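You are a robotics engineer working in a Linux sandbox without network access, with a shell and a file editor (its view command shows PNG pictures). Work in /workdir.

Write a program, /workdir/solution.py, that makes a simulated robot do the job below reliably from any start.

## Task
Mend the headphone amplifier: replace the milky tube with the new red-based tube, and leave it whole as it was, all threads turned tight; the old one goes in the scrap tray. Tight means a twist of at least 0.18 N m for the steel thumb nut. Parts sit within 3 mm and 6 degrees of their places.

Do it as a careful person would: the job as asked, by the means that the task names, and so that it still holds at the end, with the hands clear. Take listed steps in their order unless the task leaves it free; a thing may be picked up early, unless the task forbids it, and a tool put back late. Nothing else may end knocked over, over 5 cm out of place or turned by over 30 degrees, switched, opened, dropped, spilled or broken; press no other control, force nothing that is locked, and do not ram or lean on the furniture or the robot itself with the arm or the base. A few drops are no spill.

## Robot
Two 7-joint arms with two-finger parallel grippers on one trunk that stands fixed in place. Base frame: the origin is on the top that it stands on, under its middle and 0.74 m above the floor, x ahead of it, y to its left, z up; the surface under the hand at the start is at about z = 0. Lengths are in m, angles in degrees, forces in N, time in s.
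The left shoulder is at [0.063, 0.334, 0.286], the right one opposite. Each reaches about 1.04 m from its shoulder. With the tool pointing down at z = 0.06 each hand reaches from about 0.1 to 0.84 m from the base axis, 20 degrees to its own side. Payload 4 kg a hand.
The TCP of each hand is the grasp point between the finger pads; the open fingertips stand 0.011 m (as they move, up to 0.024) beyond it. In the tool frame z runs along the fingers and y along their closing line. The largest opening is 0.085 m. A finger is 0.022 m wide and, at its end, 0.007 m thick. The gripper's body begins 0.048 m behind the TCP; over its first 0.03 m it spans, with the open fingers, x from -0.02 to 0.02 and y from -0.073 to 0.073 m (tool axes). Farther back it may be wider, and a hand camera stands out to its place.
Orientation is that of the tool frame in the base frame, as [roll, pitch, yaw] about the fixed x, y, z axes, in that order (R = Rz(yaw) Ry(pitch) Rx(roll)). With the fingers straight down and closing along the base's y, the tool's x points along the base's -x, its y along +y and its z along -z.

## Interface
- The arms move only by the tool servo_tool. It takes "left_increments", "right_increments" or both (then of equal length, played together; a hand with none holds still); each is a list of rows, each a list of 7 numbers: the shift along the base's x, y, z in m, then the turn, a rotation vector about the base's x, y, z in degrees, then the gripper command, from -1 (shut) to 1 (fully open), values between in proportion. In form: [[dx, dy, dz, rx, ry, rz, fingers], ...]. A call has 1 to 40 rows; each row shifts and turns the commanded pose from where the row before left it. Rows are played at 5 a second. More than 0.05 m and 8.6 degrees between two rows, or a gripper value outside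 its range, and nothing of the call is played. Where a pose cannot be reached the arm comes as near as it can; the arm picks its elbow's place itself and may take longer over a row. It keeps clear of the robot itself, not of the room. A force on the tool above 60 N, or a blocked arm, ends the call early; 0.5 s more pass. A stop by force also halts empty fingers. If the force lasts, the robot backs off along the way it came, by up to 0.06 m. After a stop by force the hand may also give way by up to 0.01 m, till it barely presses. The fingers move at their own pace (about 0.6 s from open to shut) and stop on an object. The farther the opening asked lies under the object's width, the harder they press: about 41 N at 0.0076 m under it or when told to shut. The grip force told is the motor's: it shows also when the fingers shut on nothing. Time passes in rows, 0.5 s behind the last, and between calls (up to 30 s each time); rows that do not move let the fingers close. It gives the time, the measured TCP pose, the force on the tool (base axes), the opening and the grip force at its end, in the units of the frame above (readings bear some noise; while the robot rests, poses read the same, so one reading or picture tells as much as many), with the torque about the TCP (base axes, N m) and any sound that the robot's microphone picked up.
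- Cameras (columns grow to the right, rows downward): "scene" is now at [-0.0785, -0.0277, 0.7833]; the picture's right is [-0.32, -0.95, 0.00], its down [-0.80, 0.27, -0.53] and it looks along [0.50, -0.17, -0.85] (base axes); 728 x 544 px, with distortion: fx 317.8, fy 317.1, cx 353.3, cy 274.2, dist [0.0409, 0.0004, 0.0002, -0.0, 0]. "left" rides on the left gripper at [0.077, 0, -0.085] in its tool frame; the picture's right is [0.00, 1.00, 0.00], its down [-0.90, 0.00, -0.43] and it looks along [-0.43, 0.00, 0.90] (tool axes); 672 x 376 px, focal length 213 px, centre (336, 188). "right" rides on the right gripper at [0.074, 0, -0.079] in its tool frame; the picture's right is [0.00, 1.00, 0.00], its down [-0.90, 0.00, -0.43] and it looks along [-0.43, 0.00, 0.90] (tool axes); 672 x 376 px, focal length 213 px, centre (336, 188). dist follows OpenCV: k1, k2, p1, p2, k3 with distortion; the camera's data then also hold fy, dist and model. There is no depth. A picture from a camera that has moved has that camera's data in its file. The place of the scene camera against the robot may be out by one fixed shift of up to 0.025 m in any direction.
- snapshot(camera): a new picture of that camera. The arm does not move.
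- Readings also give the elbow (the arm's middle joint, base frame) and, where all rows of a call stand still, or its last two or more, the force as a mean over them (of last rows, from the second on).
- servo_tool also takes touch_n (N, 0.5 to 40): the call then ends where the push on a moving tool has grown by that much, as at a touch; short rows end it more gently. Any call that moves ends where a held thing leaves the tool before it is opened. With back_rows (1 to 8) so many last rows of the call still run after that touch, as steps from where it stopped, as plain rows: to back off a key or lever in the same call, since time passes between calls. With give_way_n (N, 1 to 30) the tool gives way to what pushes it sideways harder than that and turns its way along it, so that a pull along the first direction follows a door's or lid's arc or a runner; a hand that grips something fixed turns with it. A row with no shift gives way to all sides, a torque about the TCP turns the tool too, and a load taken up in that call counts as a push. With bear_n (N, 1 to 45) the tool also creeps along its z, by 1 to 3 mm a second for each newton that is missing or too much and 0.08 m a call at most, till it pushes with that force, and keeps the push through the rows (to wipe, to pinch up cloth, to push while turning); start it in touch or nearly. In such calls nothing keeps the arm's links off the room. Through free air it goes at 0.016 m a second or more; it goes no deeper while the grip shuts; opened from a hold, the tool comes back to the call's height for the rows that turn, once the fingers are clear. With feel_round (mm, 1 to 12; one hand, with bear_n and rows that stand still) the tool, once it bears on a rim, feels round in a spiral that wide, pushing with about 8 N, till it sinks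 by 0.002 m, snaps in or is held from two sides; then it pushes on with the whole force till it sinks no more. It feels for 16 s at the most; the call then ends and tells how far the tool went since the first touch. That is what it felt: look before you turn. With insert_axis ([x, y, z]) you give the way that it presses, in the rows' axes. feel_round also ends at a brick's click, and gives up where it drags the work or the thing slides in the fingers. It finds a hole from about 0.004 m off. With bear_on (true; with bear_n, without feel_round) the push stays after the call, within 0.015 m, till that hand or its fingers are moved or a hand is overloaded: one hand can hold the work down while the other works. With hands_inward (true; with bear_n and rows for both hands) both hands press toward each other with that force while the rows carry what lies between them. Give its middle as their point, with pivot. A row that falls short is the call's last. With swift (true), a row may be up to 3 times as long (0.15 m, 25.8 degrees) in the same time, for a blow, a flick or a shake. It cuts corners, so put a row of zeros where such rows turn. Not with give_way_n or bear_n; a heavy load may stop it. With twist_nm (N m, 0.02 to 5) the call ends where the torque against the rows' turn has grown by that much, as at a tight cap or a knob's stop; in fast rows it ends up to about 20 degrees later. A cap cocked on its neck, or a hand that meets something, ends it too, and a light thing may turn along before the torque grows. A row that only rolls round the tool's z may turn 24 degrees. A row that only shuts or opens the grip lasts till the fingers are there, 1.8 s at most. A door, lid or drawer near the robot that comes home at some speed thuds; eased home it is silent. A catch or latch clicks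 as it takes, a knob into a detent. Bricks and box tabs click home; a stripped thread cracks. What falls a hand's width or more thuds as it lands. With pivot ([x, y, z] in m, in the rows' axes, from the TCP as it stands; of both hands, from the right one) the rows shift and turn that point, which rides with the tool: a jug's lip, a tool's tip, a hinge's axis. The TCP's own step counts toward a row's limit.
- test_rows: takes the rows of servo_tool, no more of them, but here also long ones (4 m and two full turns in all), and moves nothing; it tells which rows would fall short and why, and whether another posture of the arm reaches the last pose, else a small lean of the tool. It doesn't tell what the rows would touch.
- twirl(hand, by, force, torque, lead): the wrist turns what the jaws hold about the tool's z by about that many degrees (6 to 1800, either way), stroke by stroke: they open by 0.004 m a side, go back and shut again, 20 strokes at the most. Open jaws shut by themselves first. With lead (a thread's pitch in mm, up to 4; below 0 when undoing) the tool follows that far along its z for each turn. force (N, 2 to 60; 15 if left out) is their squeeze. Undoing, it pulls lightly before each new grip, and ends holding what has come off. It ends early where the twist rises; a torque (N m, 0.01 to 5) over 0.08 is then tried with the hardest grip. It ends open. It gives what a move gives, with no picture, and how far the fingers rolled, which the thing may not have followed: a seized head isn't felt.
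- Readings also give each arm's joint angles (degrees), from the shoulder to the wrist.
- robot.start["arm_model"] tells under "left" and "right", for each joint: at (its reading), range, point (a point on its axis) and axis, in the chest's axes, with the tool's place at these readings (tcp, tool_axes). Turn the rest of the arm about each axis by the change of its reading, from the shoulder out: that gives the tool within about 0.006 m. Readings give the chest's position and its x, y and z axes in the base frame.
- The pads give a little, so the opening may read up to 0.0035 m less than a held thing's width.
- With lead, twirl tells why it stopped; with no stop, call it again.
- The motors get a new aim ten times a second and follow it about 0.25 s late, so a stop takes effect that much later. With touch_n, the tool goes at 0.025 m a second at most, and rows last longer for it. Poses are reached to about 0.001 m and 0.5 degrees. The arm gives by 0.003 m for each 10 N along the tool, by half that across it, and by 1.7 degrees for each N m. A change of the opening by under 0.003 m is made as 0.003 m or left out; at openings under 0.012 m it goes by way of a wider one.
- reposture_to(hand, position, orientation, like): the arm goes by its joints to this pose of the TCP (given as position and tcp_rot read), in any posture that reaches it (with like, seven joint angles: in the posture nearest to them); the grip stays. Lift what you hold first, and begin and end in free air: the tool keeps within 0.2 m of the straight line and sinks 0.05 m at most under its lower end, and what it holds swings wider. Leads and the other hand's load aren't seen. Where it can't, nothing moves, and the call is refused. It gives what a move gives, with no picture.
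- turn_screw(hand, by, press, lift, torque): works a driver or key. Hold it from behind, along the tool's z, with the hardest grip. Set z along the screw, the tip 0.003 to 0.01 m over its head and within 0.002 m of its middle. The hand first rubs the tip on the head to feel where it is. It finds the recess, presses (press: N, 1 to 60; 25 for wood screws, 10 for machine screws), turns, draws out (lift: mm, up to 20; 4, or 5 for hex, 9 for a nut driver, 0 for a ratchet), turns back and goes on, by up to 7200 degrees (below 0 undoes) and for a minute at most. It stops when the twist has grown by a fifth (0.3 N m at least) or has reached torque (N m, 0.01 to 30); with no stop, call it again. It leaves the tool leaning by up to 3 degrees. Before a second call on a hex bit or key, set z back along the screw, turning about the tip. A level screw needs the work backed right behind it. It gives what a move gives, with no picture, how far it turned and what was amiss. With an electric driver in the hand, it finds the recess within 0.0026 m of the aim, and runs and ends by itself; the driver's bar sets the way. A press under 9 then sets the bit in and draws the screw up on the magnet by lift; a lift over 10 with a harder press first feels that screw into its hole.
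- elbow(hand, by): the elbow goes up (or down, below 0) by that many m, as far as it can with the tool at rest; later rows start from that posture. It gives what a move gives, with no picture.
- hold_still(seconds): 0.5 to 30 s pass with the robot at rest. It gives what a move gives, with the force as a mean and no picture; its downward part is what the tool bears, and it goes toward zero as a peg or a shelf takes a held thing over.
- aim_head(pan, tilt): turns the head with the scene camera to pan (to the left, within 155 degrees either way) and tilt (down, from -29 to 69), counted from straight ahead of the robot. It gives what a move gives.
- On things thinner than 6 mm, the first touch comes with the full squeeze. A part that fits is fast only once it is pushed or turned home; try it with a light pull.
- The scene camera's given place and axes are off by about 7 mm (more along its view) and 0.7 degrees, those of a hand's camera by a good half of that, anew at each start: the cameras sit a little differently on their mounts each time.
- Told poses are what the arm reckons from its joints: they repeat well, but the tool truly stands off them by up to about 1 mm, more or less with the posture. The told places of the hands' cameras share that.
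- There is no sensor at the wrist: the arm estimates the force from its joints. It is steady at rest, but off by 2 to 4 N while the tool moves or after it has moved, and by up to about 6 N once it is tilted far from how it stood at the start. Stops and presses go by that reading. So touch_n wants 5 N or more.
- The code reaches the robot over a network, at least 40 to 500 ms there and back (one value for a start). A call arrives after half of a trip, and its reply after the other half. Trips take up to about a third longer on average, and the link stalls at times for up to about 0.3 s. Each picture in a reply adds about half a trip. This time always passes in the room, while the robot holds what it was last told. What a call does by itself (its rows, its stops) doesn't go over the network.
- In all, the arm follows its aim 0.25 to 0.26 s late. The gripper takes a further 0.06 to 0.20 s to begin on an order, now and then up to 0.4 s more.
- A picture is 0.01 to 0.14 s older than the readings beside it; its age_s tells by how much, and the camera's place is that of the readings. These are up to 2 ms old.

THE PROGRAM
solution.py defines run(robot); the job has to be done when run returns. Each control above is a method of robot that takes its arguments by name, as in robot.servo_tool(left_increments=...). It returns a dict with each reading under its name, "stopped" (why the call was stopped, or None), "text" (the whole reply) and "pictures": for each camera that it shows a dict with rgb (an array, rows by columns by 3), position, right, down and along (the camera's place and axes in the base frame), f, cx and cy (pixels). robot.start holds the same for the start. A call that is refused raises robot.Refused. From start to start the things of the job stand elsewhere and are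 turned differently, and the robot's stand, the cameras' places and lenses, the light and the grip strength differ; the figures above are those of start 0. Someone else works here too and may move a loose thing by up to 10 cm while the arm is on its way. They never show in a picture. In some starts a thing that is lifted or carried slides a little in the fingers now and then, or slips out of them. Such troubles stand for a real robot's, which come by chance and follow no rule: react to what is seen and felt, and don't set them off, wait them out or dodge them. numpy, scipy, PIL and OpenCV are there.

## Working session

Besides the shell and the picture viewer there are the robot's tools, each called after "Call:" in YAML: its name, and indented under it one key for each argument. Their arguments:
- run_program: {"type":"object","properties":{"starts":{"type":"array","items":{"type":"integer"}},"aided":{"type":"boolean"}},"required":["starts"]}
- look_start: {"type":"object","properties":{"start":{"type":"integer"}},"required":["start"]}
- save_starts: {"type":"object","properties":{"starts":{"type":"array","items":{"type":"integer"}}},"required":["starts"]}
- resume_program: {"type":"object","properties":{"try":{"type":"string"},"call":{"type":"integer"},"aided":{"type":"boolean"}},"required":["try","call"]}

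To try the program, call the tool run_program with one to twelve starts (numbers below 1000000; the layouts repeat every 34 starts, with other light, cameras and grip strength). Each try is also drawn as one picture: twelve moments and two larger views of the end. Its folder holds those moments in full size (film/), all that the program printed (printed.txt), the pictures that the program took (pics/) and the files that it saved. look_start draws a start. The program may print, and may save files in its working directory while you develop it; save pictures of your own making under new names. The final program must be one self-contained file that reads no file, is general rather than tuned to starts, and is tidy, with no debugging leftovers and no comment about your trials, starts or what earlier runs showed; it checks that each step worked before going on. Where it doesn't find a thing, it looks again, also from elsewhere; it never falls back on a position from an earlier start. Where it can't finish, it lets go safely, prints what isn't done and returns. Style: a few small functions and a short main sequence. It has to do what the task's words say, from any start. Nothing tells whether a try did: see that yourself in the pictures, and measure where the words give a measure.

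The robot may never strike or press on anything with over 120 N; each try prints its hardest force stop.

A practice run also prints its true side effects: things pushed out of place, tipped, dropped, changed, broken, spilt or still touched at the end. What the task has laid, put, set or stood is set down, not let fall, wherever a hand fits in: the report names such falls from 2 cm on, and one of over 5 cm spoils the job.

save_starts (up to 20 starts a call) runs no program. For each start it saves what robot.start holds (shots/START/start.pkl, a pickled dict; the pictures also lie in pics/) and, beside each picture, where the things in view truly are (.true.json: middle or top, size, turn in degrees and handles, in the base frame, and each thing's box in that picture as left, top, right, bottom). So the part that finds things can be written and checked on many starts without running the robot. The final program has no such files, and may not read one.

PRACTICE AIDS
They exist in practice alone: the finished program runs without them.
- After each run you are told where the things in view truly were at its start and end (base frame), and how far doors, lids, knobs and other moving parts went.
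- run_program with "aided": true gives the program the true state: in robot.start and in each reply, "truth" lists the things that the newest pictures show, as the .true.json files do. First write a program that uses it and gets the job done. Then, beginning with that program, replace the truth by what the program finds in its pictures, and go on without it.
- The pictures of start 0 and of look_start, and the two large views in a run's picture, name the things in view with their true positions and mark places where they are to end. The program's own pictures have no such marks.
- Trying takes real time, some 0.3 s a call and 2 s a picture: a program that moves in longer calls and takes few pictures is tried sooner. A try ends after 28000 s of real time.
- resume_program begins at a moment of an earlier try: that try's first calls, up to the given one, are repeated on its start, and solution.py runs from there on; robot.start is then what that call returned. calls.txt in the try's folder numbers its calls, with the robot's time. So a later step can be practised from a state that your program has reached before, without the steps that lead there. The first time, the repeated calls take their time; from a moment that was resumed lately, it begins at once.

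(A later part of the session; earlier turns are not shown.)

```bash
cd /workdir && cat src/c_vision.py src/d_arm.py
```

```text
# ---------------------------------------------------------------- seeing

class View:
    """A picture, its camera, and a mask of the pixels in which something else is in the way."""

    def __init__(self, picture, mount=np.eye(4)):
        self.told = pose(*picture["position"])
        self.told[:3, :3] = Rotation.from_matrix(np.transpose([picture[k] for k in ("right", "down", "along")])).as_matrix()
        self.mount = mount
        self.focal = np.array([picture["f"], picture.get("fy", picture["f"])])
        self.centre = np.array([picture["cx"], picture["cy"]])
        self.bend = picture.get("dist", (0, 0))[:2]
        self.rgb = cv2.GaussianBlur(np.float32(picture["rgb"]), (0, 0), 0.7)
        self.hidden = np.ones(self.rgb.shape[:2], np.uint8)
        self.hidden[3:-3, 3:-3] = 0
        self.busy = 0 * self.hidden

    @property
    def eye(self):
        return (self.told @ self.mount)[:3, 3]

    def pixels(self, points, nudge=np.eye(4)):
        seen = placed(inv(self.told @ self.mount @ nudge), points)
        flat = seen[..., :2] / np.maximum(seen[..., 2:], 0.01)
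        square = (flat**2).sum(-1, keepdims=True)
        return np.float32(flat * (1 + self.bend[0] * square + self.bend[1] * square**2) * self.focal + self.centre)

    def plan(self, centre, height, cells, cell):
        """The plane at this height as seen from above, and where it is in plain view."""
        grid = np.mgrid[-cells:cells + 1, -cells:cells + 1].T * cell + centre[:2]
        pixels = self.pixels(np.dstack([grid, np.full(grid.shape[:2], height)]))
        return sampled(self.rgb, pixels), sampled(self.hidden, pixels) == 0

    def hide(self, points, mask=None):
        hull = cv2.convexHull(self.pixels(points).clip(-1e4, 1e4).round().astype(np.int32))
        cv2.fillConvexPoly(self.hidden if mask is None else mask, hull, 1)
        cv2.polylines(self.hidden if mask is None else mask, [hull], True, 1, 4)


def sampled(image, pixels):
    return cv2.remap(image, np.float32(pixels), None, cv2.INTER_LINEAR, borderMode=cv2.BORDER_REPLICATE)


def outline(corners, flat, spacing):
    """Points spaced along the outline of a convex body whose corners appear at flat, and its outward normals there."""
    first = cv2.convexHull(np.float32(flat), returnPoints=False)[:, 0]
    second = np.roll(first, -1)
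    sides = flat[second] - flat[first]
    ends = np.r_[0, norm(sides, axis=1).cumsum()]
    count = int(np.clip(ends[-1] / spacing, 12, 200))
    side, share = divmod(np.interp((np.arange(count) + 0.5) * ends[-1] / count, ends, np.arange(len(ends))), 1)
    side, share = side.astype(int), share[:, None]
    normals = sides[side, ::-1] * [1, -1]
    return corners[first[side]] * (1 - share) + corners[second[side]] * share, normals / norm(normals, axis=1)[:, None]


def edges(view, shapes, frame, reach):
    """Looks, up to reach pixels away, for the edges of the shapes, of which each hides those after it.

    Returns for each visible outline point its place in the frame, its normal, the pixel of the
    nearest strong edge and how clear that edge is, from 0 to 1.
    """
    mask, steps, found = view.hidden.copy(), np.arange(-reach - 1, reach + 1.1, 0.5), []
    for corners, tone in shapes:
        if np.ptp(corners[:, 2]) == 0 and placed(inv(frame), view.eye)[2] < corners[0, 2]:
            continue
        points, normals = outline(corners, view.pixels(placed(frame, corners)), 3)
        pixels = view.pixels(placed(frame, points))
        visible = sampled(mask, pixels[None])[0] == 0
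        view.hide(placed(frame, corners), mask)
        line = pixels[:, None] + steps[:, None] * normals[:, None]
        before, after = (sampled(view.rgb, line + sign * normals[:, None, ::-1] * [1, -1]) for sign in (-1, 1))
        if tone:
            before, after = tone(before), tone(after)
        rise, drift = -np.gradient(before + after, axis=1), (after - before) / 2
        if not tone:
            rise, drift = norm(rise, axis=2) / 1.7, norm(drift, axis=2) / 1.7
        rows, peak = np.arange(len(points)), 1 + (rise * np.exp(-(steps / (reach + 1))**2))[:, 1:-1].argmax(1)
        low, top, high = (rise[rows, peak + k] for k in (-1, 0, 1))
        offset = steps[peak] + np.clip((high - low) / np.maximum(4 * (2 * top - low - high), 1e-6), -0.5, 0.5)
        clear = np.maximum(top, 0)**2 / (top**2 + 4 * drift[rows, peak]**2 + 4)
        found.append(np.c_[points, normals, pixels + offset[:, None] * normals, clear][visible])
    return np.hsplit(np.vstack(found), [3, 5, 7])


def nudge(values):
    return pose(*values[:3], *values[:2:-1])


def fit(views, shapes, frame, slack, mount_slack=(0,) * 6, reaches=(6, 4, 3, 2, 1.5, 1.5)):
    """Fits the outlines to the pictures' edges.

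    The slack tells how far the frame may be off along and about its x, y and z. Returns the
    frame, the correction of the camera's mount and the share of the outlines that was seen.
    """
    scale, state = np.r_[slack, mount_slack], np.zeros(12)

    def errors(state):
        now, mount = frame @ nudge((state * scale)[:6]), nudge((state * scale)[6:])
        return np.concatenate([((view.pixels(placed(now, points), mount) - pixels) * normals).sum(1)
                               for view, (points, normals, pixels, _) in zip(views, found)])

    mounts = [view.mount for view in views]
    for reach in reaches:
        for view, mount in zip(views, mounts):
            view.mount = mount @ nudge((state * scale)[6:])
        found = [edges(view, shapes, frame @ nudge((state * scale)[:6]), reach) for view in views]
        for view, mount in zip(views, mounts):
            view.mount = mount
        clear = np.vstack([item[3] for item in found])[:, 0]
        error = errors(state)
        slopes = np.transpose([(errors(state + 0.01 * unit) - error) / 0.01 if size else 0 * error for unit, size in zip(np.eye(12), scale)])
        for _ in range(4):
            weight = clear / (1 + (3 * error / reach)**2)**2
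            step = -np.linalg.solve(slopes.T * weight @ slopes + np.eye(12), slopes.T * weight @ error + state)
            state, error = state + step, error + slopes @ step
    support = (clear / (1 + error**4)).sum() / (len(clear) + 5)
    return frame @ nudge((state * scale)[:6]), nudge((state * scale)[6:]), support


def search(view, shapes, frame, radius, turns=(0,), cell=0.0015, count=4):
    """The likeliest frames within radius of the given one, turned about the vertical by one of turns."""
    bodies = [placed(frame, corners) - [*frame[:2, 3], 0] for corners, _ in shapes]
    inner, border = int(radius / cell), int(max(norm(body[:, :2], axis=1).max() for body in bodies) / cell) + 2
    size, scores = 2 * inner + 1, np.zeros((len(turns), 2 * inner + 1, 2 * inner + 1), np.float32)
    for body, (_, tone) in zip(bodies, shapes):
        points, normals = outline(body, body[:, :2] / (1 - body[:, 2:]), 4 * cell)
        plan, visible = view.plan(frame[:3, 3], points[:, 2].mean(), inner + border, cell)
        plan = cv2.GaussianBlur((tone or bright)(plan), (0, 0), 1)
        fall = -np.gradient(plan, axis=1) - 1j * np.gradient(plan, axis=0)
        power = 1 if tone else 2
        fall = np.complex64((fall / np.hypot(abs(fall), 2 / power**2))**power * visible)
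        for score, turn in zip(scores, np.exp(1j * np.radians(turns))):
            for place, normal in zip(points[:, :2] @ [1, 1j] * turn / cell, normals @ [1, 1j] * turn):
                column, row = border + round(place.real), border + round(place.imag)
                score += (fall[row:row + size, column:column + size] * np.complex64(normal.conjugate()**power)).real
    frames = []
    for _ in range(count):
        turn, row, column = np.unravel_index(scores.argmax(), scores.shape)
        frames.append(moved(frame, ((column - inner) * cell, (row - inner) * cell, 0), (0, 0, turns[turn])))
        scores[max(turn - 3, 0):turn + 4, max(row - 6, 0):row + 7, max(column - 6, 0):column + 7] = -np.inf
    return frames


def redness(rgb):
    return np.clip(red(rgb) / (bright(rgb) + 10) / 0.4 - 0.2, 0, 1)


def red_patches(view, centre, radius, height):
    """The middles of the red patches that are about as large as the base of a tube."""
    cells, cell = int(radius / 0.001), 0.001
    plan, visible = view.plan(centre, height, cells, cell)
    mask = cv2.morphologyEx(np.uint8((redness(plan) > 0.55) & visible), cv2.MORPH_CLOSE, np.ones((5, 5)))
    for contour in cv2.findContours(mask, cv2.RETR_EXTERNAL, cv2.CHAIN_APPROX_NONE)[0]:
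        sides, area = cv2.minAreaRect(contour)[1], cv2.moments(contour)
        if 7 < min(sides) < 42 and 20 < max(sides) < 95 and area["m00"] > 80:
            yield np.r_[centre[:2] + (np.array([area["m10"], area["m01"]]) / area["m00"] - cells) * cell, height]


def tube_match(view, patch, yaw, pitch):
    """Where the base's middle is if a tube turned this way makes the red patch, how red its base is and how glassy its bulb."""
    frame, side = pose(*patch, yaw, pitch), ring(0.014, *np.linspace(-0.0095, 0.0095, 9))
    facing = np.maximum((side * [1, 1, 0]) @ frame[:3, :3].T @ (view.eye - patch), 1e-12)
    rays = placed(frame, side) - view.eye
    frame[:3, 3] += patch - view.eye - np.average(rays * (patch[2] - view.eye[2]) / rays[:, 2:], 0, facing)
    base = np.average(redness(sampled(view.rgb, view.pixels(placed(frame, side))[None]))[0], 0, facing)
    glass = view.pixels(placed(frame, np.mgrid[0:1, -0.012:0.0121:0.002, 0.02:0.051:0.002][:, 0].T))
    steps = abs(np.diff(np.log(bright(sampled(view.rgb, glass)) + 10), axis=1)) * (sampled(view.hidden | view.busy, glass) == 0)[:, 1:]
    return frame[:3, 3], base, 10 * np.minimum(steps, 0.1).mean()


# ---------------------------------------------------------------- arms

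UPPER_ARM, FOREARM, HAND = 0.4208, 0.3144, 0.3095
WIDEST = 0.085


class Arm:
    """One arm: its last readings, its camera's correction, its load and the TCP's pose in the load's frame."""

    def __init__(self, robot, side):
        self.robot, self.side = robot, side
        self.sign = 1 if side == "left" else -1
        self.shoulder = np.array([0.06, 0.33 * self.sign, 0]) + robot.start["chest position"]
        self.rest = downward(0.12, 0.66 * self.sign, 0.36, 80 * self.sign)
        self.reply, self.opening, self.mount = robot.start, WIDEST, np.eye(4)
        self.load = self.hold = None

    def reading(self, name):
        return np.array(self.reply[f"{self.side}_{name}"], float)

    @property
    def tcp(self):
        return pose(*self.reading("position"), *self.reading("tcp_rot")[::-1])

    def look(self):
        view = View(self.robot.snapshot(camera=self.side)["pictures"][self.side], self.mount)
        for corners in fingers(self.reading("grip_width")):
            view.hide(placed(self.tcp, corners))
        return view

    def facing(self, point):
        """The hand's yaw over this point at which the wrist is in the middle of its range."""
        return heading(point - self.shoulder)

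    def joints(self, tcp):
        """The joint angles for a pose with the elbow up; not a number where the arm is too long or short."""
        wrist = tcp[:3, 3] - HAND * tcp[:3, 2] - self.shoulder
        span = norm(wrist)
        if not 0.24 < span < 0.731:
            return np.full(7, np.nan)
        lift = np.arccos(wrist[2] / span) - np.arccos((UPPER_ARM**2 + span**2 - FOREARM**2) / (2 * UPPER_ARM * span))
        bend = np.arccos((span**2 - UPPER_ARM**2 - FOREARM**2) / (2 * UPPER_ARM * FOREARM))
        lift, bend, swing = np.degrees(lift), np.degrees(bend), heading(wrist)
        hand = inv(pose(yaw=swing, pitch=lift + bend)) @ tcp @ np.diag([-1, -1, 1, 1])
        twist, tilt, roll = Rotation.from_matrix(hand[:3, :3]).as_euler("ZYZ", degrees=True)
        return np.array([-self.sign * swing, lift, 0, bend, self.sign * twist, tilt, self.sign * roll])

    def strain(self, *poses):
        """How near the poses bring the elbow or the wrist to the end of its range, which is at 1."""
        angles = np.array([self.joints(tcp)[3:] for tcp in poses])
        return np.nan_to_num(abs(angles - [75, 0, 60, 0]) / [70, 130, 57, 175], nan=2).max()

    def line(self, start, end, step=0.04):
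        """Poses along a straight line, rolled the way round that the wrist's range allows."""
        axis = np.cross(start[:3, 2], end[:3, 2])
        lean = axis / max(norm(axis), 1e-9) * np.degrees(np.arctan2(norm(axis), start[:3, 2] @ end[:3, 2]))
        shift = end[:3, 3] - start[:3, 3]
        unrolled = moved(start, shift, lean)
        roll = heading(unrolled[:3, :3].T @ end[:3, 0])
        first, second = self.joints(start), self.joints(unrolled)
        if np.isfinite(first + second).all():
            wrist = self.sign * (first[6] + wrapped(second[6] - first[6])) + roll
            roll += wrapped(wrist) - wrist
        count = int(np.ceil(max(norm(shift) / step, np.hypot(norm(lean), roll) / 8, 1)))
        return [moved(start, shift * t, lean * t) @ pose(yaw=roll * t) for t in np.arange(1, count + 1) / count]

    def rows(self, poses):
        rows, aim = [], self.tcp
        for target in poses:
            shift, turn = step_between(aim, target)
            rows.append([*shift.round(4), *turn.round(1)])
            aim = moved(aim, rows[-1][:3], rows[-1][3:])
        return rows

    def increments(self, rows):
        return {f"{self.side}_increments": [[*map(float, row), 2 * self.opening / WIDEST - 1] for row in rows]}

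    def can_follow(self, corners):
        """Asks the robot whether straight lines through these poses are within reach and clear of itself."""
        poses = []
        for start, end in zip([self.tcp, *corners], corners):
            poses += self.line(start, end)[::-1][::6][::-1]
        return "every row is in reach" in self.robot.test_rows(**self.increments(self.rows(poses)))["text"]

    def play(self, rows, **options):
        """Plays the rows. Returns True if a touch ended them."""
        for first in range(0, len(rows), 40):
            self.reply = self.robot.servo_tool(**self.increments(rows[first:first + 40]), **options)
            stopped = self.reply["stopped"]
            if self.load and self.reading("grip_width") < self.load.size[1] - 0.005:
                raise Slipped(f"the {self.load.name} slipped out of the fingers")
            if stopped and "as much as was asked" in stopped:
                return True
            if stopped or "out of reach" in self.reply["text"]:
                raise Trouble(stopped or f"the {self.side} arm fell short")
        return False

    def move(self, target, step=0.04, **options):
        return self.play(self.rows(self.line(self.tcp, target, step)), **options)

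    def settle(self, target):
        """Moves, and corrects what the arm's servo leaves over."""
        for _ in range(4):
            shift, turn = step_between(self.tcp, target)
            if norm(shift * [1, 1, 0.4]) < 0.0006 and norm(turn) < 0.8:
                break
            share = 0.7 if norm(shift) < 0.002 and norm(turn) < 2 else 1
            self.move(moved(self.tcp, shift * share, turn * share), 0.02)

    def grip(self, opening, roll=0.0, rise=0.0):
        """Sets the fingers' opening, then rolls the hand about the vertical. Returns the width between the fingers."""
        self.opening, count = opening, int(np.ceil(abs(roll) / 22.5))
        self.play([[0] * 6] + [[0, 0, round(rise / count, 4), 0, 0, roll / count] for _ in range(count)])
        return float(self.reading("grip_width"))

    def raise_elbow(self):
        if abs(self.reading("joint angles")[2]) > 30:
            self.reply = self.robot.elbow(hand=self.side, by=0.3)

    def reposture(self, target):
        angles = Rotation.from_matrix(target[:3, :3]).as_euler("xyz", degrees=True).tolist()
        self.reply = self.robot.reposture_to(hand=self.side, position=target[:3, 3].tolist(),
                                             orientation=angles, like=self.joints(target).tolist())
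```

```bash
cd /workdir && cat src/e_bench.py src/f_finding.py
```

```text
# ---------------------------------------------------------------- the bench

@dataclass(eq=False)
class Part:
    """A thing on the bench. Its frame lies in the middle of its foot."""

    name: str
    shapes: list
    size: tuple
    grip: float = 0.0
    seat: np.ndarray = None
    entry: float = 0.0
    frame: np.ndarray = None
    seated: bool = False

    @property
    def round(self):
        return self.size[0] == self.size[1]

    @property
    def upright(self):
        return self.frame[2, 2] > 0.8

    @property
    def open(self):
        return self.size[1] + 0.018

    @property
    def shut(self):
        return self.size[1] - 0.008

    @property
    def turns(self):
        """The turns about its own axis that leave it as it is."""
        return [pose(yaw=yaw) for yaw in (0, 180, 90, -90, 30, -30, 60, -60, 120, -120, 150, -150)[:12 if self.round else 2]]

    def balls(self, frame):
        """Points all over the part's box, as balls without a radius."""
        length, width, height = self.size
        points = np.vstack([block(length * k, width, 0, height) for k in (0.2, 0.6, 1)])
        return np.c_[placed(frame, points), np.zeros(len(points))]


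def boxes(frame, *entries):
    return [(frame @ pose(x, y), size) for x, y, *size in entries]


def gap(balls, solids):
    """The least distance between the balls and the boxes."""
    frames, sizes = inv([frame for frame, _ in solids]), np.array([size for _, size in solids])[:, None]
    local = np.einsum("bij,nj->bni", frames[:, :3, :3], balls[:, :3]) + frames[:, None, :3, 3]
    beyond = abs(local - sizes * [0, 0, 0.5]) - sizes / 2 - [0.003, 0.003, 0]
    return (norm(np.maximum(beyond, 0), axis=2) + np.minimum(beyond.max(2), 0) - balls[:, 3]).min()


class Bench:
    """Where everything is, as far as it has been seen, and the ways that keep clear of it."""

    def __init__(self, robot):
        self.robot = robot
        self.arms = [Arm(robot, side) for side in ("left", "right")]
        self.arm = self.busy = self.board = None
        self.amp = Part("amplifier", CHASSIS, (0.22, 0.148, 0.06))
        self.tray = Part("scrap tray", TRAY, (0.13, 0.10, 0.025))
        self.nuts = [Part(f"{side} thumb nut", NUT, (0.026, 0.026, 0.015), 0.026, pose(x, 0, 0.151), seated=True)
                     for side, x in (("left", -POST), ("right", POST))]
        self.cage = Part("cage", CAGE, (0.178, 0.056, 0.092), 0.086, pose(z=0.059), 0.011, seated=True)
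        self.bar = Part("retainer bar", BAR, (0.162, 0.018, 0.008), 0.025, pose(z=0.138), 0.021, seated=True)
        self.shield = Part("shield", SHIELD, (0.038, 0.038, 0.076), 0.073, pose(z=0.059), 0.028, seated=True)
        self.old = Part("milky tube", TUBE, (0.026, 0.026, 0.071), 0.062, pose(z=0.060), seated=True)
        self.new = Part("new tube", TUBE, (0.026, 0.026, 0.071), 0.062, pose(z=0.060), 0.008)
        self.parts = [self.tray, *self.nuts, self.cage, self.bar, self.shield, self.old, self.new]
        self.cage_spot = None

    @property
    def helper(self):
        return self.arms[self.arm is self.arms[0]]

    def update(self, part, frame):
        part.frame = frame
        for other in self.parts:
            if other.seated:
                other.frame = self.amp.frame @ other.seat

    def shapes(self, part):
        """What the part looks like; the amplifier with all that sits on it."""
        if part is not self.amp:
            return part.shapes
        return [(placed(other.seat, corners), tone) for other in self.parts if other.seated
                for corners, tone in other.shapes] + FITTINGS + CHASSIS

    def floor(self, points):
        """The height of the table, the board, the chassis or the transformers under the points."""
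        levels = ((self.board, 0.077, (0.29, 0.135), BOARD_TOP), (self.amp.frame, 0.033, (0.11, 0.074), 0.06),
                  (self.amp.frame, 0.078, (0.085, 0.024), 0.115))
        return np.max([top * (abs(placed(inv(frame), points)[..., :2] - [0, y]) < half).all(-1) for frame, y, half, top in levels], 0)

    def things(self, *ignored):
        """Boxes round the parts, the output tubes, the posts, the grey ring, the chassis and the transformers."""
        solids = [(part.frame, part.size) for part in self.parts if part.frame is not None and part not in ignored]
        solids += boxes(self.amp.frame, *[(x, 0, 0.03, 0.03, 0.131) for x in (-0.042, 0.042)],
                        *[(x, 0, 0.01, 0.01, 0.159) for x in (-POST, POST)])
        solids += boxes(self.board, (0.248, -0.013, 0.044, 0.044, 0.022))
        if self.amp not in ignored:
            solids += boxes(self.amp.frame, (0, 0.033, *self.amp.size), (0, 0.078, 0.17, 0.047, 0.114))
        return solids

    def solids(self, *ignored):
        """The things, the board, the space behind it where the leaflet stands, and the robot's own feet and mast."""
        return (self.things(*ignored) + boxes(self.board, (0, 0.077, 0.575, 0.265, BOARD_TOP), (0.35, 0.4, 0.55, 0.3, 0.27))
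                + boxes(pose(), (-0.04, 0, 0.14, 0.05, 0.12), (-0.08, 0, 0.12, 0.05, 0.8),
                        *[(*arm.shoulder[:2], 0.09, 0.09, 0.33) for arm in self.arms]))

    def fits(self, arm, tcp, opening, *ignored):
        """Whether the arm reaches the pose and its hand has room there."""
        balls = hand_balls(opening)
        balls[:, :3] = placed(tcp, balls[:, :3])
        return (balls[:, 2] - balls[:, 3]).min() > 0.0015 and gap(balls, self.solids(*ignored)) > 0.0015 and arm.strain(tcp) < 0.98

    def route(self, arm, start, end, load=None, hold=None):
        """The corners of a free way up, across and down; None if there is none."""
        high = 0.18 + max(0.04, load.grip if load else 0)
        stops = [downward(*frame[:2, 3], high, arm.facing(frame[:3, 3])) for frame in (start, self.amp.frame, end)]
        for via, height in product(([], stops[1:2], stops[::2], stops), (high, 0.13)):
            up, over = (raised(tcp, max(height - tcp[2, 3], 0)) for tcp in (start, end))
            corners = [up, *via, over]
            poses = (tcp for a, b in zip(corners, corners[1:]) for tcp in arm.line(a, b)[::-1])
            if (start[2, 3] > height or arm.strain(up) < 0.98) and arm.strain(over, *via) < 0.98 and all(
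                    self.fits(arm, tcp, 0.05, load) and (not load or gap(load.balls(tcp @ inv(hold)), self.solids(load)) > 0.003)
                    for tcp in poses):
                return [*corners, end]
        return None

    def travel(self, arm, end):
        corners = self.route(arm, arm.tcp, end, arm.load, arm.hold)
        if corners is None:
            raise Trouble(f"the {arm.side} hand has no free way")
        for corner in corners:
            shift, turn = step_between(arm.tcp, corner)
            if norm(shift) > 0.003 or norm(turn) > 1:
                arm.move(corner)
            if corner is corners[0]:
                arm.raise_elbow()

    def ready(self, arm):
        """A pose high over the table, between the arm's shoulder and the amplifier."""
        yaw = arm.facing(self.amp.frame[:3, 3])
        return pose(*arm.shoulder[:2], 0.34, yaw) @ downward(0.38)

    def use(self, arm):
        """Gives the table to this arm, or to none, and sends the others to their rest."""
        if self.busy not in (arm, None):
            self.travel(self.busy, self.ready(self.busy))
            self.busy.reposture(self.busy.rest)
        if arm not in (self.busy, None):
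            arm.reposture(self.ready(arm))
        self.busy = arm

    def free_spots(self, part):
        """Frames with room round the part, the handiest first. The flat bar is easiest to take from the transformers."""
        taken, spots = self.things(part), []
        if self.cage_spot is not None and part in self.nuts:
            taken.append((self.cage_spot, self.cage.size))
        for x, y, yaw in product(np.arange(-0.26, 0.27, 0.015), np.arange(-0.02, 0.2, 0.015), [0] if part.round else [0, 90]):
            spot = self.board @ pose(x, y, BOARD_TOP, yaw)
            away = norm((spot[:3, 3] - self.arm.shoulder)[:2])
            if 0.25 < away < 0.66 and (abs(part.balls(inv(self.board) @ spot)[:, :2] - [0, 0.077]) < [0.28, 0.125]).all():
                room = gap(part.balls(spot), taken)
                if room > 0.008:
                    spots.append((spot, abs(away - 0.37) + 20 * max(0.02 - room, 0)))
        return [self.amp.frame @ pose(0, 0.078, 0.115)] * (part is self.bar) + [spot for spot, _ in sorted(spots, key=last)]


# ---------------------------------------------------------------- finding things

SEEN = 0.25


def masked(bench, view, part):
    """The view with everything masked that stands higher than the part."""
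    top, things = part.balls(part.frame)[:, 2].max(), bench.things(part)
    if part is bench.amp:
        things = [(other.frame, other.size) for other in bench.parts if other.frame is not None and not other.seated]
    for frame, size in things:
        if frame[2, 3] + size[2] > top + 0.004:
            view.hide(placed(frame, block(*size[:2], max(top - frame[2, 3], 0), size[2])))
    return view


def standing(bench, view, part, radius):
    """The upright frame near the part's last one that fits the picture best, and how well it does."""
    shapes, slack = bench.shapes(part), (0.004, 0.004, 0, 0, 0, 0 if part.round else 3)
    before = pose(*part.frame[:2, 3], 0 if part is bench.amp else bench.floor(part.frame[:3, 3]), heading(part.frame[:3, 0]))
    best = fit([view], shapes, before, slack)
    for level in [] if best[2] > 0.55 or not radius else [0] if part is bench.amp else [BOARD_TOP, 0.06, 0.115]:
        for frame in search(view, shapes, raised(before, level - before[2, 3]), radius, (0,) if part.round else np.arange(-90, 90, 3)):
            frame[2, 3] = 0 if part is bench.amp else bench.floor(frame[:3, 3])
            if abs(frame[2, 3] - level) < 0.015:
                found = fit([view], shapes, frame, slack)
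                if found[2] > best[2] and (part is bench.amp or gap(part.balls(raised(found[0], 0.002)), bench.things(part)) > -0.008):
                    best = found
    return best[0], best[2]


def resting(bench, base, yaw):
    """The frame of a tube that lies with its base's middle over this point, perhaps across the board's edge."""
    along = np.arange(-0.017, 0.05, 0.002)
    radii = np.select([along < -0.0095, along < 0.0095], [0.009, 0.014], 0.013)
    least = bench.floor(placed(pose(*base, yaw), along[:, None] * [1, 0, 0])) + radii
    slope = min(np.arange(-0.3, 0.3, 0.02), key=lambda slope: (least - slope * (along - 0.016)).max())
    return pose(*base[:2], (least - slope * along).max(), yaw, 90 - np.degrees(slope)) @ pose(z=-0.0185)


def refit_tube(bench, view, frame):
    """The frame near this one, standing or lying like it, that fits the picture best, and how well it does."""
    if frame[2, 2] > 0.8:
        return fit([view], TUBE, pose(*frame[:2, 3], bench.floor(frame[:3, 3])), (0.004, 0.004, 0, 0, 0, 0))[::2]
    frame = resting(bench, placed(frame, np.array([0, 0, 0.0185])), heading(frame[:3, 2]))
    return fit([view], LYING_TUBE, frame, (0, 0.004, 0.004, 6, 0, 0))[::2]


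def tubes(bench, view, centre, radius):
    """The frames of the red-based tubes in the picture, each with how well it fits."""
    for x, y, length, width in ((0, -0.056, 0.58, 0.005), (0, 0.21, 0.58, 0.005), (-0.288, 0.077, 0.005, 0.27), (0.288, 0.077, 0.005, 0.27)):
        view.hide(placed(bench.board, block(length, width, 0, BOARD_TOP, x=x, y=y)), view.busy)
    for patch in red_patches(view, centre, radius, 0.019):
        patch = patch + (view.eye - patch) * (bench.floor(patch) - 0.004) / (view.eye[2] - patch[2])
        matches = {yaw: tube_match(view, patch, yaw, 90) for yaw in range(0, 360, 5)}
        yaw = max(matches, key=lambda yaw: matches[yaw][1] + 0.25 * matches[yaw][2])
        lying, support = refit_tube(bench, view, resting(bench, matches[yaw][0], yaw))
        yield max((lying, min(support, matches[yaw][2])), refit_tube(bench, view, pose(*tube_match(view, patch, 0, 0)[0])), key=last)


def locate(bench, arm, part, radius=0.13):
    """Looks for the part round its last place. Returns whether it was seen."""
    part = bench.amp if part.seated else part
    view = masked(bench, arm.look(), part)
    if part is not bench.new:
        frame, support = standing(bench, view, part, radius)
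    else:
        frame, support = max([refit_tube(bench, view, part.frame), *tubes(bench, view, part.frame[:3, 3], radius)], key=last)
    if support > SEEN:
        bench.update(part, frame)
    return support > SEEN


def lookouts(bench, arm, point):
    """Poses that the arm can go to and from which its camera sees the point."""
    for back, yaw in product((-0.04, 0.03, 0.1, 0.15), (0, 90, -90, 130, -130)):
        tcp = downward(*point[:2], 0.22, arm.facing(point) + yaw) @ pose(x=-back)
        corners = bench.route(arm, arm.tcp if arm is bench.busy else bench.ready(arm), tcp)
        if corners:
            bench.use(arm)
            if arm.can_follow(corners):
                yield tcp


def find(bench, part):
    """Looks for the part from one side after the other."""
    for arm in sorted(bench.arms, key=lambda arm: arm is not bench.arm):
        for count, tcp in enumerate(islice(lookouts(bench, arm, part.frame[:3, 3]), 4)):
            bench.travel(arm, tcp)
            if locate(bench, arm, part, 0.13 + 0.05 * count):
                return True
    return False


def scene_views(robot):
    for pan in (0, 35, -35):
        robot.aim_head(pan=pan, tilt=69)
        yield View(robot.snapshot(camera="scene")["pictures"]["scene"])


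def survey(bench):
    """Finds the amplifier, first with the head and then with the better arm, whose camera it calibrates."""
    whole = NUTS_ON + CAGE_ON + CHASSIS + MAT
    for arm in bench.arms:
        arm.reposture(arm.rest)
    views = [arm.look() for arm in bench.arms]
    for scene in scene_views(bench.robot):
        rough = search(scene, NUTS_ON + CHASSIS + MAT, pose(0.35), 0.5, np.arange(0, 360, 3), 0.005, 2)
        frame, _, support = max((fit([scene], whole, frame, (0.01, 0.01, 0, 0, 0, 3)) for frame in rough), key=last)
        bench.board = frame
        bench.update(bench.amp, frame)
        bench.arm = arm = min(bench.arms, key=lambda arm: abs(norm(frame[:2, 3] - arm.shoulder[:2]) - 0.44))
        if support < 0.4:
            continue
        bench.use(arm)
        close = []
        for x, y, z, yaw in ((0, 0.02, 0.3, 0), (-0.04, 0, 0.23, -100), (0.08, 0.06, 0.23, 100), (0.06, 0, 0.23, 0)):
            point = placed(frame, np.array([x, y, z]))
            bench.travel(arm, downward(*point, arm.facing(point) + yaw))
            close.append(arm.look())
            if len(close) == 1:
                frame = search(close[0], whole, frame, 0.04, np.arange(-4, 5), 0.002, 1)[0]
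        frame, mount, support = fit(close, whole, frame, (0.01, 0.01, 0, 0, 0, 3), (0.004, 0.004, 0.008, 0.7, 0.7, 0.7),
                                    (10, 8, 6, 4, 3, 2, 1.5, 1.5))
        if support > 0.5:
            arm.mount = arm.mount @ mount
            for view in close:
                view.mount = arm.mount
            bench.board, bench.tray.frame = frame, frame @ pose(-0.218, -0.008, BOARD_TOP)
            bench.update(bench.amp, frame)
            return close + [scene] + views
        bench.use(None)
    raise Trouble("the amplifier was not found")


def more_views(bench):
    """Further pictures of the table, from the head and from both hands."""
    bench.use(None)
    yield from scene_views(bench.robot)
    for arm, x, y in product(bench.arms, (-0.35, 0, 0.35), (-0.12, 0.15)):
        for tcp in islice(lookouts(bench, arm, placed(bench.board, np.array([x, y, 0]))), 1):
            bench.travel(arm, tcp)
            yield arm.look()


def find_new_tube(bench, views):
    """Goes through the pictures for red patches, and looks at each from close by."""
    tried = []
    for view in chain(views, more_views(bench)):
        for frame, size in bench.things(bench.new):
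            view.hide(placed(frame, block(*size[:2], 0, size[2])))
        for frame, support in sorted(tubes(bench, view, bench.board[:3, 3], 0.6), key=last, reverse=True):
            if support > 0.12 and all(norm(frame[:3, 3] - point) > 0.05 for point in tried):
                tried.append(frame[:3, 3])
                bench.new.frame = frame
                if find(bench, bench.new):
                    return
                bench.new.frame = None
    raise Trouble("the new tube was not found")
```

```bash
cd /workdir && cat src/g_handling.py src/h_main.py src/x_debug.py; cat tools/build.sh tools/lg.sh tools/ed.py
```

```text
# ---------------------------------------------------------------- where things go

def on_the_mat(bench, part):
    return ([spot @ turn for turn in part.turns] for spot in bench.free_spots(part))


def in_its_seat(bench, part):
    return [bench.amp.frame @ part.seat], [bench.amp.frame @ part.seat @ turn for turn in part.turns]


def in_the_tray(bench, part):
    """Frames in which the tube leans far over, with its pins on the tray's floor."""
    for tilt, yaw in product((60, 52, 45, 35), (0, 30, -30, 60, -60, 90)):
        yield [bench.tray.frame @ pose(z=0.004 + 0.0095 * np.sin(np.radians(tilt)), yaw=yaw + half) @ pose(x=-0.03, pitch=tilt) @ turn
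               for half in (0, 180) for turn in part.turns[:4]]


def laid_on_the_mat(bench, part):
    """Lying frames from which the working arm can stand the tube up with ease."""
    hold = pose(z=0.046, pitch=-50) @ downward(z=0.02)
    for spot in bench.free_spots(Part("room", [], (0.08, 0.08, 0.03))):
        frames = [pose(*spot[:2, 3], BOARD_TOP + 0.014, yaw, 90) @ pose(z=-0.0355) for yaw in range(0, 360, 15)]
        yield [frame for frame in frames if bench.arm.strain(frame @ hold, hover(frame @ hold)) < 0.75
               and bench.fits(bench.arm, frame @ hold, part.open + 0.01, part)]


def hover(tcp):
    return raised(tcp, np.clip(0.22 - tcp[2, 3], 0.04, 0.09))


def holds(bench, arm, part):
    """The poses of the TCP, in the part's frame, in which the arm can take it."""
    if part.upright:
        families = [[turn @ downward(z=part.grip)] for turn in part.turns]
    else:
        families = [[pose(yaw=spin) @ pose(z=0.046, pitch=-lean) @ downward(z=back, yaw=yaw) for back in np.arange(0.014, 0.0211, 0.001)]
                    for spin, lean, yaw in product((0, 10, -10, 20, -20), (50, 58, 42, 90, 75, 105, 120, 135), (0, 180))]
    for family in families:
        yield from islice((hold for hold in family
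                           if all(bench.fits(arm, part.frame @ hold, opening, part) for opening in (part.open, part.size[1]))), 1)


def plan(bench, arm, part, goals, most=0.98):
    """A goal to which the arm can bring the part with at most this strain, and the hold for that; None if there is none.

    The goals come in groups, the best group first. Within a group, little strain and level fingers count.
    """
    start = arm.tcp if arm is bench.busy else bench.ready(arm)
    ways = [(arm.hold, [start])] if arm.load else [
        (hold, bench.route(arm, start, part.frame @ hold)) for hold in holds(bench, arm, part)
        if arm.strain(part.frame @ hold, hover(part.frame @ hold)) < most]
    ways = [(hold, there) for hold, there in ways if there]
    ignored, refused = (part, bench.tray) if goals is in_the_tray else (part,), 0
    for group in goals(bench, part) if ways else []:
        options = [(max(arm.strain(goal @ hold, hover(goal @ hold), there[-1]), 0.4), abs(there[-1][2, 1]), goal, hold, there)
                   for goal in group for hold, there in ways if bench.fits(arm, goal @ hold, part.open, *ignored)]
        for strain, _, goal, hold, there in sorted(options, key=lambda option: option[0] + option[1]):
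            back = (strain < most and refused < 30 and bench.route(arm, hover(goal @ hold), bench.ready(arm))
                    and bench.route(arm, there[-1], goal @ hold, part, hold))
            if back:
                bench.use(arm)
                if arm.can_follow(there + back):
                    return goal, hold
                refused += 1
    return None


# ---------------------------------------------------------------- taking and setting down

PECKS = [pose(x / 1000, y / 1000) for x, y in ((0, 0), (0, 0), (1.5, 0), (-1.5, 0), (0, 1.5), (0, -1.5), (3, 0), (-3, 0),
                                              (1.5, 1.5), (-1.5, 1.5), (-1.5, -1.5), (1.5, -1.5), (0, 3), (0, -3))]


def approach(bench, arm, part, hold):
    """Comes down on the part with open fingers, looking on the way. Returns False if it is no longer where it was."""
    arm.opening, planned = part.open, part.frame
    bench.travel(arm, hover(part.frame @ hold))
    for _ in range(2):
        if not locate(bench, arm, part):
            if not find(bench, part):
                raise Trouble(f"the {part.name} was not found")
            return False
        shift, turn = step_between(planned, part.frame)
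        if norm(shift) > 0.008 or norm(turn) > 12:
            return False
        arm.settle(raised(part.frame @ hold, 0.04))
    if arm.move(part.frame @ hold, 0.005, touch_n=8):
        return False
    arm.settle(part.frame @ hold)
    return True


def close_on(arm, part):
    """Shuts the fingers and tells whether the part is between them."""
    if abs(arm.grip(part.shut) - part.size[1]) > 0.0045:
        arm.grip(part.open)
        return False
    arm.load, arm.hold = part, inv(part.frame) @ arm.tcp
    return True


def take(bench, part, *choices):
    """Takes hold of the part by the first choice of arm and goals that is possible. Returns the arm and the goal."""
    for _ in range(8):
        plans = ((arm, plan(bench, arm, part, goals, most)) for most in (0.85, 0.97) for arm, goals in choices)
        arm, found = next(filter(last, plans), (None, None))
        if found is None:
            raise Trouble(f"there is no way to move the {part.name}")
        if approach(bench, arm, part, found[1]) and close_on(arm, part):
            return arm, found[0]
    raise Trouble(f"the {part.name} could not be gripped")


def let_go(bench, arm, frame):
    """Leaves the load at this frame and lifts the hand clear of it."""
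    part, arm.load = arm.load, None
    bench.update(part, frame)
    arm.grip(part.open)
    arm.move(hover(arm.tcp), 0.02)


def set_down(bench, arm, goal):
    """Lowers the load until it touches, and lets go."""
    part = arm.load
    bench.travel(arm, raised(goal @ arm.hold, 0.03))
    if not arm.move(raised(goal @ arm.hold, -0.012), 0.003, touch_n=6):
        raise Trouble(f"the {part.name} touched nothing")
    frame = arm.tcp @ inv(arm.hold)
    let_go(bench, arm, raised(frame, goal[2, 3] - frame[2, 3]))


def check_hold(arm, view, sag):
    """Corrects the hold by what the picture shows of the load."""
    part = arm.load
    frame, _, support = fit([view], part.shapes, arm.tcp @ inv(arm.hold), (0.003, 0.003, sag, 0, 0, 0 if part.round else 1))
    if support > SEEN:
        arm.hold = inv(frame) @ arm.tcp
    part.frame = arm.tcp @ inv(arm.hold)


def line_up(bench, arm, seat, height, sag=0.003):
    """Looks at the load and at the amplifier, and brings the load to this height over a frame in the amplifier's."""
    view = arm.look()
    check_hold(arm, view, sag)
    frame, support = standing(bench, masked(bench, view, bench.amp), bench.amp, 0)
    if support > SEEN:
        bench.update(bench.amp, frame)
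    arm.settle(raised(bench.amp.frame @ seat @ arm.hold, height))


def put_in(bench, arm, goal):
    """Lowers the load into its seat; where it catches, lifts it and tries again a little to the side."""
    part, seat = arm.load, inv(bench.amp.frame) @ goal
    bench.travel(arm, raised(goal @ arm.hold, 0.175 - goal[2, 3]))
    line_up(bench, arm, seat, 0.172 - goal[2, 3])
    if arm.move(raised(bench.amp.frame @ seat @ arm.hold, part.entry + 0.008), 0.004, touch_n=6):
        arm.move(raised(arm.tcp, 0.008))
    for peck in PECKS:
        line_up(bench, arm, seat @ peck, (arm.tcp @ inv(arm.hold))[2, 3] - goal[2, 3])
        home = raised(bench.amp.frame @ seat @ peck @ arm.hold, -0.015)
        arm.move(home, 0.003, touch_n=22 if part is bench.new else 7)
        if (arm.tcp @ inv(arm.hold))[2, 3] - goal[2, 3] < 0.0045:
            part.seated = True
            return let_go(bench, arm, goal)
        arm.move(raised(arm.tcp, 0.01))
    raise Trouble(f"the {part.name} does not go into its place")


def stand_up(bench, tube):
    """Stands the tube on its pins on the mat, if need be after laying it down where the working arm has room."""
    for _ in range(6):
        if tube.upright:
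            return
        set_down(bench, *take(bench, tube, (bench.arm, on_the_mat), (bench.arm, laid_on_the_mat), (bench.helper, laid_on_the_mat)))
        find(bench, tube)
    raise Trouble("the new tube could not be stood up")


def take_off(bench, part, goals=on_the_mat):
    arm, goal = take(bench, part, (bench.arm, goals))
    if part in bench.nuts:
        unscrew(bench, arm, part)
    arm.look()
    part.seated = False
    arm.move(raised(arm.tcp, 0.025), 0.004)
    set_down(bench, arm, goal)


def put_on(bench, part):
    arm, goal = take(bench, part, (bench.arm, in_its_seat))
    check_hold(arm, arm.look(), 0)
    (screw_on if part in bench.nuts else put_in)(bench, arm, goal)


# ---------------------------------------------------------------- the thumb nuts

PITCH, THREAD, TIGHT = 0.001, 0.0062, 0.25


def over_post(bench, arm, nut, height, yaw):
    point = raised(bench.amp.frame @ nut.seat, nut.grip + height)[:3, 3]
    return downward(*point, arm.facing(point) + yaw)


def stroke(bench, arm, nut, height, start, end, squeeze):
    """Grips the nut anew and turns it; start and end are the hand's yaws from the middle of its range."""
    target, arm.load = over_post(bench, arm, nut, height, start), None
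    arm.grip(nut.open, start - wrapped(heading(arm.tcp[:3, 0]) - arm.facing(target[:3, 3])))
    arm.settle(target)
    if arm.grip(squeeze, end - start, (end - start) / 360 * PITCH) < nut.size[1] - 0.005:
        raise Trouble(f"the {nut.name} is not on its post")
    arm.load, arm.hold = nut, downward(z=nut.grip)


def comes_free(arm):
    """Pulls lightly and tells whether the hand could follow."""
    before = arm.tcp
    arm.move(raised(before, 0.0045 + max(arm.reading("ft_force")[2], 0) / 2000))
    return arm.tcp[2, 3] - before[2, 3] > 0.0025


def unscrew(bench, arm, nut):
    for count in range(24):
        stroke(bench, arm, nut, min(count * PITCH / 2, THREAD), -90, 90, nut.shut)
        if count >= 10 and comes_free(arm):
            return
    raise Trouble(f"the {nut.name} does not come off")


def screw_on(bench, arm, goal):
    nut = arm.load
    start = over_post(bench, arm, nut, 0.022, 115)
    seat = inv(bench.amp.frame) @ raised(start, -0.022) @ inv(arm.hold)
    seat[:3, 3] = nut.seat[:3, 3]
    bench.travel(arm, start)
    for peck in PECKS:
        line_up(bench, arm, seat @ peck, 0.016, 0.001)
        arm.move(raised(arm.tcp, -0.02), 0.002, touch_n=6)
        arm.grip(nut.shut, -230, -0.001)
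        if not comes_free(arm):
            break
        arm.move(raised(arm.tcp, 0.008))
        arm.grip(nut.shut, 230)
    else:
        raise Trouble(f"the {nut.name} does not catch its thread")
    nut.seated, tight = True, 0
    for count in range(1, 22):
        height = max(THREAD - count * PITCH / 2, 0)
        if height > 0.001:
            stroke(bench, arm, nut, height, 90, -90, nut.shut)
            continue
        stroke(bench, arm, nut, height, 90, 0, 0.0)
        twists = []
        for _ in range(9):
            arm.grip(0.0, -10)
            twists.append(arm.reading("ft_torque")[2])
        tight += np.mean(sorted(twists)[-3:]) > TIGHT
        print("twist", count, np.round(twists, 2))
        if tight == 2:
            return let_go(bench, arm, goal)
    raise Trouble(f"the {nut.name} does not get tight")


# ---------------------------------------------------------------- the job

def mend(bench):
    views = survey(bench)
    find_new_tube(bench, views)
    stand_up(bench, bench.new)
    bench.cage_spot, _ = plan(bench, bench.arm, bench.cage, on_the_mat) or (None, None)
    for part in (*bench.nuts, bench.cage, bench.bar, bench.shield):
        take_off(bench, part)
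    find(bench, bench.tray)
    take_off(bench, bench.old, in_the_tray)
    bench.old.frame = None
    for part in (bench.new, bench.shield, bench.bar, bench.cage, *bench.nuts):
        put_on(bench, part)


def run(robot):
    bench = Bench(robot)
    try:
        mend(bench)
    except (Trouble, robot.Refused) as trouble:
        print("Not done:", trouble)


# ================================================================ development hooks
import time as _time, traceback as _tb, pickle as _pickle, warnings as _w, copy as _copy, os as _os
_w.simplefilter("ignore")
np.set_printoptions(precision=4, suppress=True, linewidth=200)
_LOG = open("log.txt", "w")
_S = {"n": 0, "t": 0, "truth": [], "bench": None, "pic": 0, "looks": [], "steps": [], "step": 0, "depth": 0}
_RESUME = None
def log(*a):
    _print(f"[{_S['t']:.0f}]", *a, file=_LOG, flush=True)
_STD = ('time_s', 'left_', 'right_', 'chest', 'head pan', 'left joints', 'right joints', 'truth', 'every row')
def _state(b):
    if b is None: return None
    things = [b.amp] + b.parts
    return dict(board=b.board, cage_spot=b.cage_spot, arm=b.arm and b.arm.side, busy=b.busy and b.busy.side,
                parts={p.name: (p.frame, p.seated) for p in things},
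                arms={a.side: dict(mount=a.mount, opening=a.opening, load=a.load and a.load.name, hold=a.hold,
                                   reply={k: v for k, v in a.reply.items() if k.startswith(("left_", "right_"))}) for a in b.arms})
def _restore(b, s):
    by = {p.name: p for p in [b.amp] + b.parts}; arms = {a.side: a for a in b.arms}
    b.board, b.cage_spot, b.arm, b.busy = s["board"], s["cage_spot"], arms.get(s["arm"]), arms.get(s["busy"])
    for n, (f, seated) in s["parts"].items(): by[n].frame, by[n].seated = f, seated
    for side, d in s["arms"].items():
        a = arms[side]; a.mount, a.opening, a.load, a.hold, a.reply = d["mount"], d["opening"], by.get(d["load"]), d["hold"], d["reply"]
class _Proxy:
    def __init__(s, r): s._r = r; s.start = r.start; s.Refused = r.Refused
    def __getattr__(s, name):
        def call(**k):
            r = getattr(s._r, name)(**k); _S["n"] += 1; _S["t"] = r.get("time_s", _S["t"])
            if name == "snapshot":
                _S["truth"] = r.get("truth", []); _S["pic"] += 1
                _S["looks"].append(dict(camera=k["camera"], t=_S["t"], truth=_S["truth"], state=_state(_S["bench"]), where=[f.name for f in _tb.extract_stack() if f.name not in ("g", "call", "look")][-3:]))
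            extra = [l[:160] for l in r["text"].split("\n") if not l.startswith(_STD) and name != "snapshot" and "as much as was asked" not in l]
            if extra and (name, extra[0][:70]) != _S.get("said") and name != "elbow":
                _S["said"] = name, extra[0][:70]
                h = "left" if "left_increments" in k or k.get("hand") == "left" else "right"
                log("   !", name, extra, r.get(h + "_position"), r.get(h + "_ft_force"), r.get(h + "_grip_width"))
            return r
        return call
_NAMES = {"amplifier": "headphone amplifier", "scrap tray": "scrap tray", "cage": "tube cage", "retainer bar": "retainer bar", "shield": "tube shield",
          "milky tube": "milky tube", "new tube": "red-based tube", "left thumb nut": "steel thumb nut", "right thumb nut": "steel thumb nut"}
def _sh(f): return None if f is None else " ".join(f"{v:.1f}" for v in f[:3, 3] * 1000) + " / " + " ".join(f"{v:.0f}" for v in Rotation.from_matrix(f[:3, :3]).as_euler("xyz", degrees=True))
def _loc(f): return None if f is None else _sh(inv(_S["bench"].board) @ f)
def _err(part, frame):
    c = placed(frame, np.array([0, 0.032, 0.0845] if part.name == "amplifier" else [0, 0, part.size[2] / 2]))
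    ts = [t for t in _S["truth"] if t["name"] == _NAMES[part.name] and "centre" in t]
    if not ts: return ""
    t = min(ts, key=lambda t: norm(t["centre"] - c))
    return f"err {((c - t['centre']) * 1000).round(1)}" + ("" if part.round else f" yaw {wrapped(heading(frame[:3, 0]) - t['yaw']):.1f}") + (f" tilt {t['tilt']}" if t["tilt"] else "")
def _wrap(name, before=None, after=None):
    if name not in globals(): return
    f = globals()[name]
    def g(*a, **k):
        if before: before(*a, **k)
        t = _time.process_time(); r = f(*a, **k)
        if after: after(r, _time.process_time() - t, *a, **k)
        return r
    globals()[name] = g
def _cpu(dt): return f"cpu {dt:.1f}" if dt > 1 else ""
def _fit_after(r, dt, views, shapes, frame, *a, **k):
    b = _S["bench"]
    for arm in b.arms:
        if arm.load and arm.load.shapes is shapes: log(f"     #{_S['pic']} held", arm.load.name, f"sup {r[2]:.2f}", "d", _sh(inv(arm.tcp) @ r[0]), _err(arm.load, r[0]), "w", arm.reading("grip_width"))
    if len(views) > 1: log("survey", _sh(r[0]), _sh(r[1]), round(r[2], 2))
_wrap("fit", after=_fit_after)
_wrap("standing", after=lambda r, dt, b, v, part, *a: log(f"     #{_S['pic']} standing", part.name, f"sup {r[1]:.2f}", _loc(r[0]), _err(part, r[0]), _cpu(dt)))
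_wrap("refit_tube", after=lambda r, dt, b, v, f: log(f"     #{_S['pic']} tube", f"{r[1]:.2f}", _loc(r[0]), _err(b.new, r[0])))
_wrap("plan", after=lambda r, dt, b, arm, part, goals, most=0: log("  plan", arm.side, part.name, goals.__name__, most, None if r is None else _loc(r[0]) + " hold " + _sh(r[1]), _cpu(dt)))
_wrap("approach", after=lambda r, dt, b, arm, part, hold: log("  approach", r, "q", arm.reading("joint angles").round(), "F", arm.reading("ft_force")))
_wrap("close_on", after=lambda r, dt, arm, part: log("  close", r, arm.reading("grip_width"), arm.reading("finger_force"), "F", arm.reading("ft_force")))
_wrap("let_go", before=lambda b, arm, frame: log("  let go", arm.load.name, _loc(arm.tcp @ inv(arm.hold)), "F", arm.reading("ft_force"), "w", arm.reading("grip_width")))
_wrap("comes_free", after=lambda r, dt, arm: log("   free?", r, round(arm.tcp[2, 3], 4), arm.reading("ft_force")))
_move = Arm.move
def _logged_move(arm, target, step=0.04, **k):
    start = arm.tcp; r = _move(arm, target, step, **k)
    if k and arm.load: log("   push", r, "from", _sh(inv(_S["bench"].amp.frame) @ start @ inv(arm.hold)), "to", _sh(inv(_S["bench"].amp.frame) @ arm.tcp @ inv(arm.hold)), "F", arm.reading("ft_force"))
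    return r
Arm.move = _logged_move
def _step(name):
    if name not in globals(): return
    f = globals()[name]
    def g(bench, *a, **k):
        if _S["depth"]: return f(bench, *a, **k)
        _S["step"] += 1
        if _RESUME:
            if _S["step"] < _RESUME[0]: return []
            if _S["step"] == _RESUME[0]: _restore(bench, _pickle.loads(_RESUME[1]))
        _S["steps"].append((_S["step"], _S["t"], _state(bench)))
        log("STEP", _S["step"], name, *[p.name for p in a if isinstance(p, Part)]); _S["depth"] = 1
        try: return f(bench, *a, **k)
        finally: _S["depth"] = 0
    globals()[name] = g
for _n in ("survey", "find_new_tube", "stand_up", "take_off", "put_on", "find", "transfer", "inspect"): _step(_n)
_print = print
def print(*a):
    log("PRINT", *a)
    if a[0] != "twist": _print(*a)
_Bench = Bench
def Bench(robot):
    _S["bench"] = _Bench(robot); return _S["bench"]
_run = run
def run(robot):
    try:
        _run(_Proxy(robot))
    except Exception:
        log(_tb.format_exc()); _print(_tb.format_exc()[-400:])
    _S["steps"].append((99, _S["t"], _state(_S["bench"])))
    _pickle.dump({k: _S[k] for k in ("looks", "steps")}, open("state.pkl", "wb"))
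    _print("end", _S["step"], "cpu", round(_time.process_time()))
#!/bin/sh
cd /workdir
if [ "$1" = final ]; then cat src/[a-h]_*.py > solution.py; else cat src/[a-h]_*.py src/x_debug.py > solution.py; fi
python3 -m pyflakes solution.py 2>/dev/null; python3 -m py_compile solution.py; rm -rf __pycache__; wc -l solution.py
#!/bin/sh
# usage: lg.sh run [from-step] ; compact log
awk -v s="${2:-0}" '/ STEP /{n=$3} n>=s' /workdir/runs/$1/log.txt | sed 's/  */ /g; s/(1 is at the shoulder)//; s/None None None//' | cut -c1-${3:-170}
import os; os.chdir('/workdir')
def sub(f,a,b):
    f='src/'+f; s=open(f).read(); assert s.count(a)==1,(f,a,s.count(a)); open(f,'w').write(s.replace(a,b))
def between(f,a,b,new):
    f='src/'+f; s=open(f).read(); assert s.count(a)==1,(f,a,s.count(a)); i=s.index(a); j=s.index(b,i+1) if b else len(s); open(f,'w').write(s[:i]+new+s[j:])
```

```bash
cd /workdir && tools/build.sh && ls runs | tail -5
```

```text
1179 solution.py
026_start1
026_start2
027_start0
027_start1
027_start2
```

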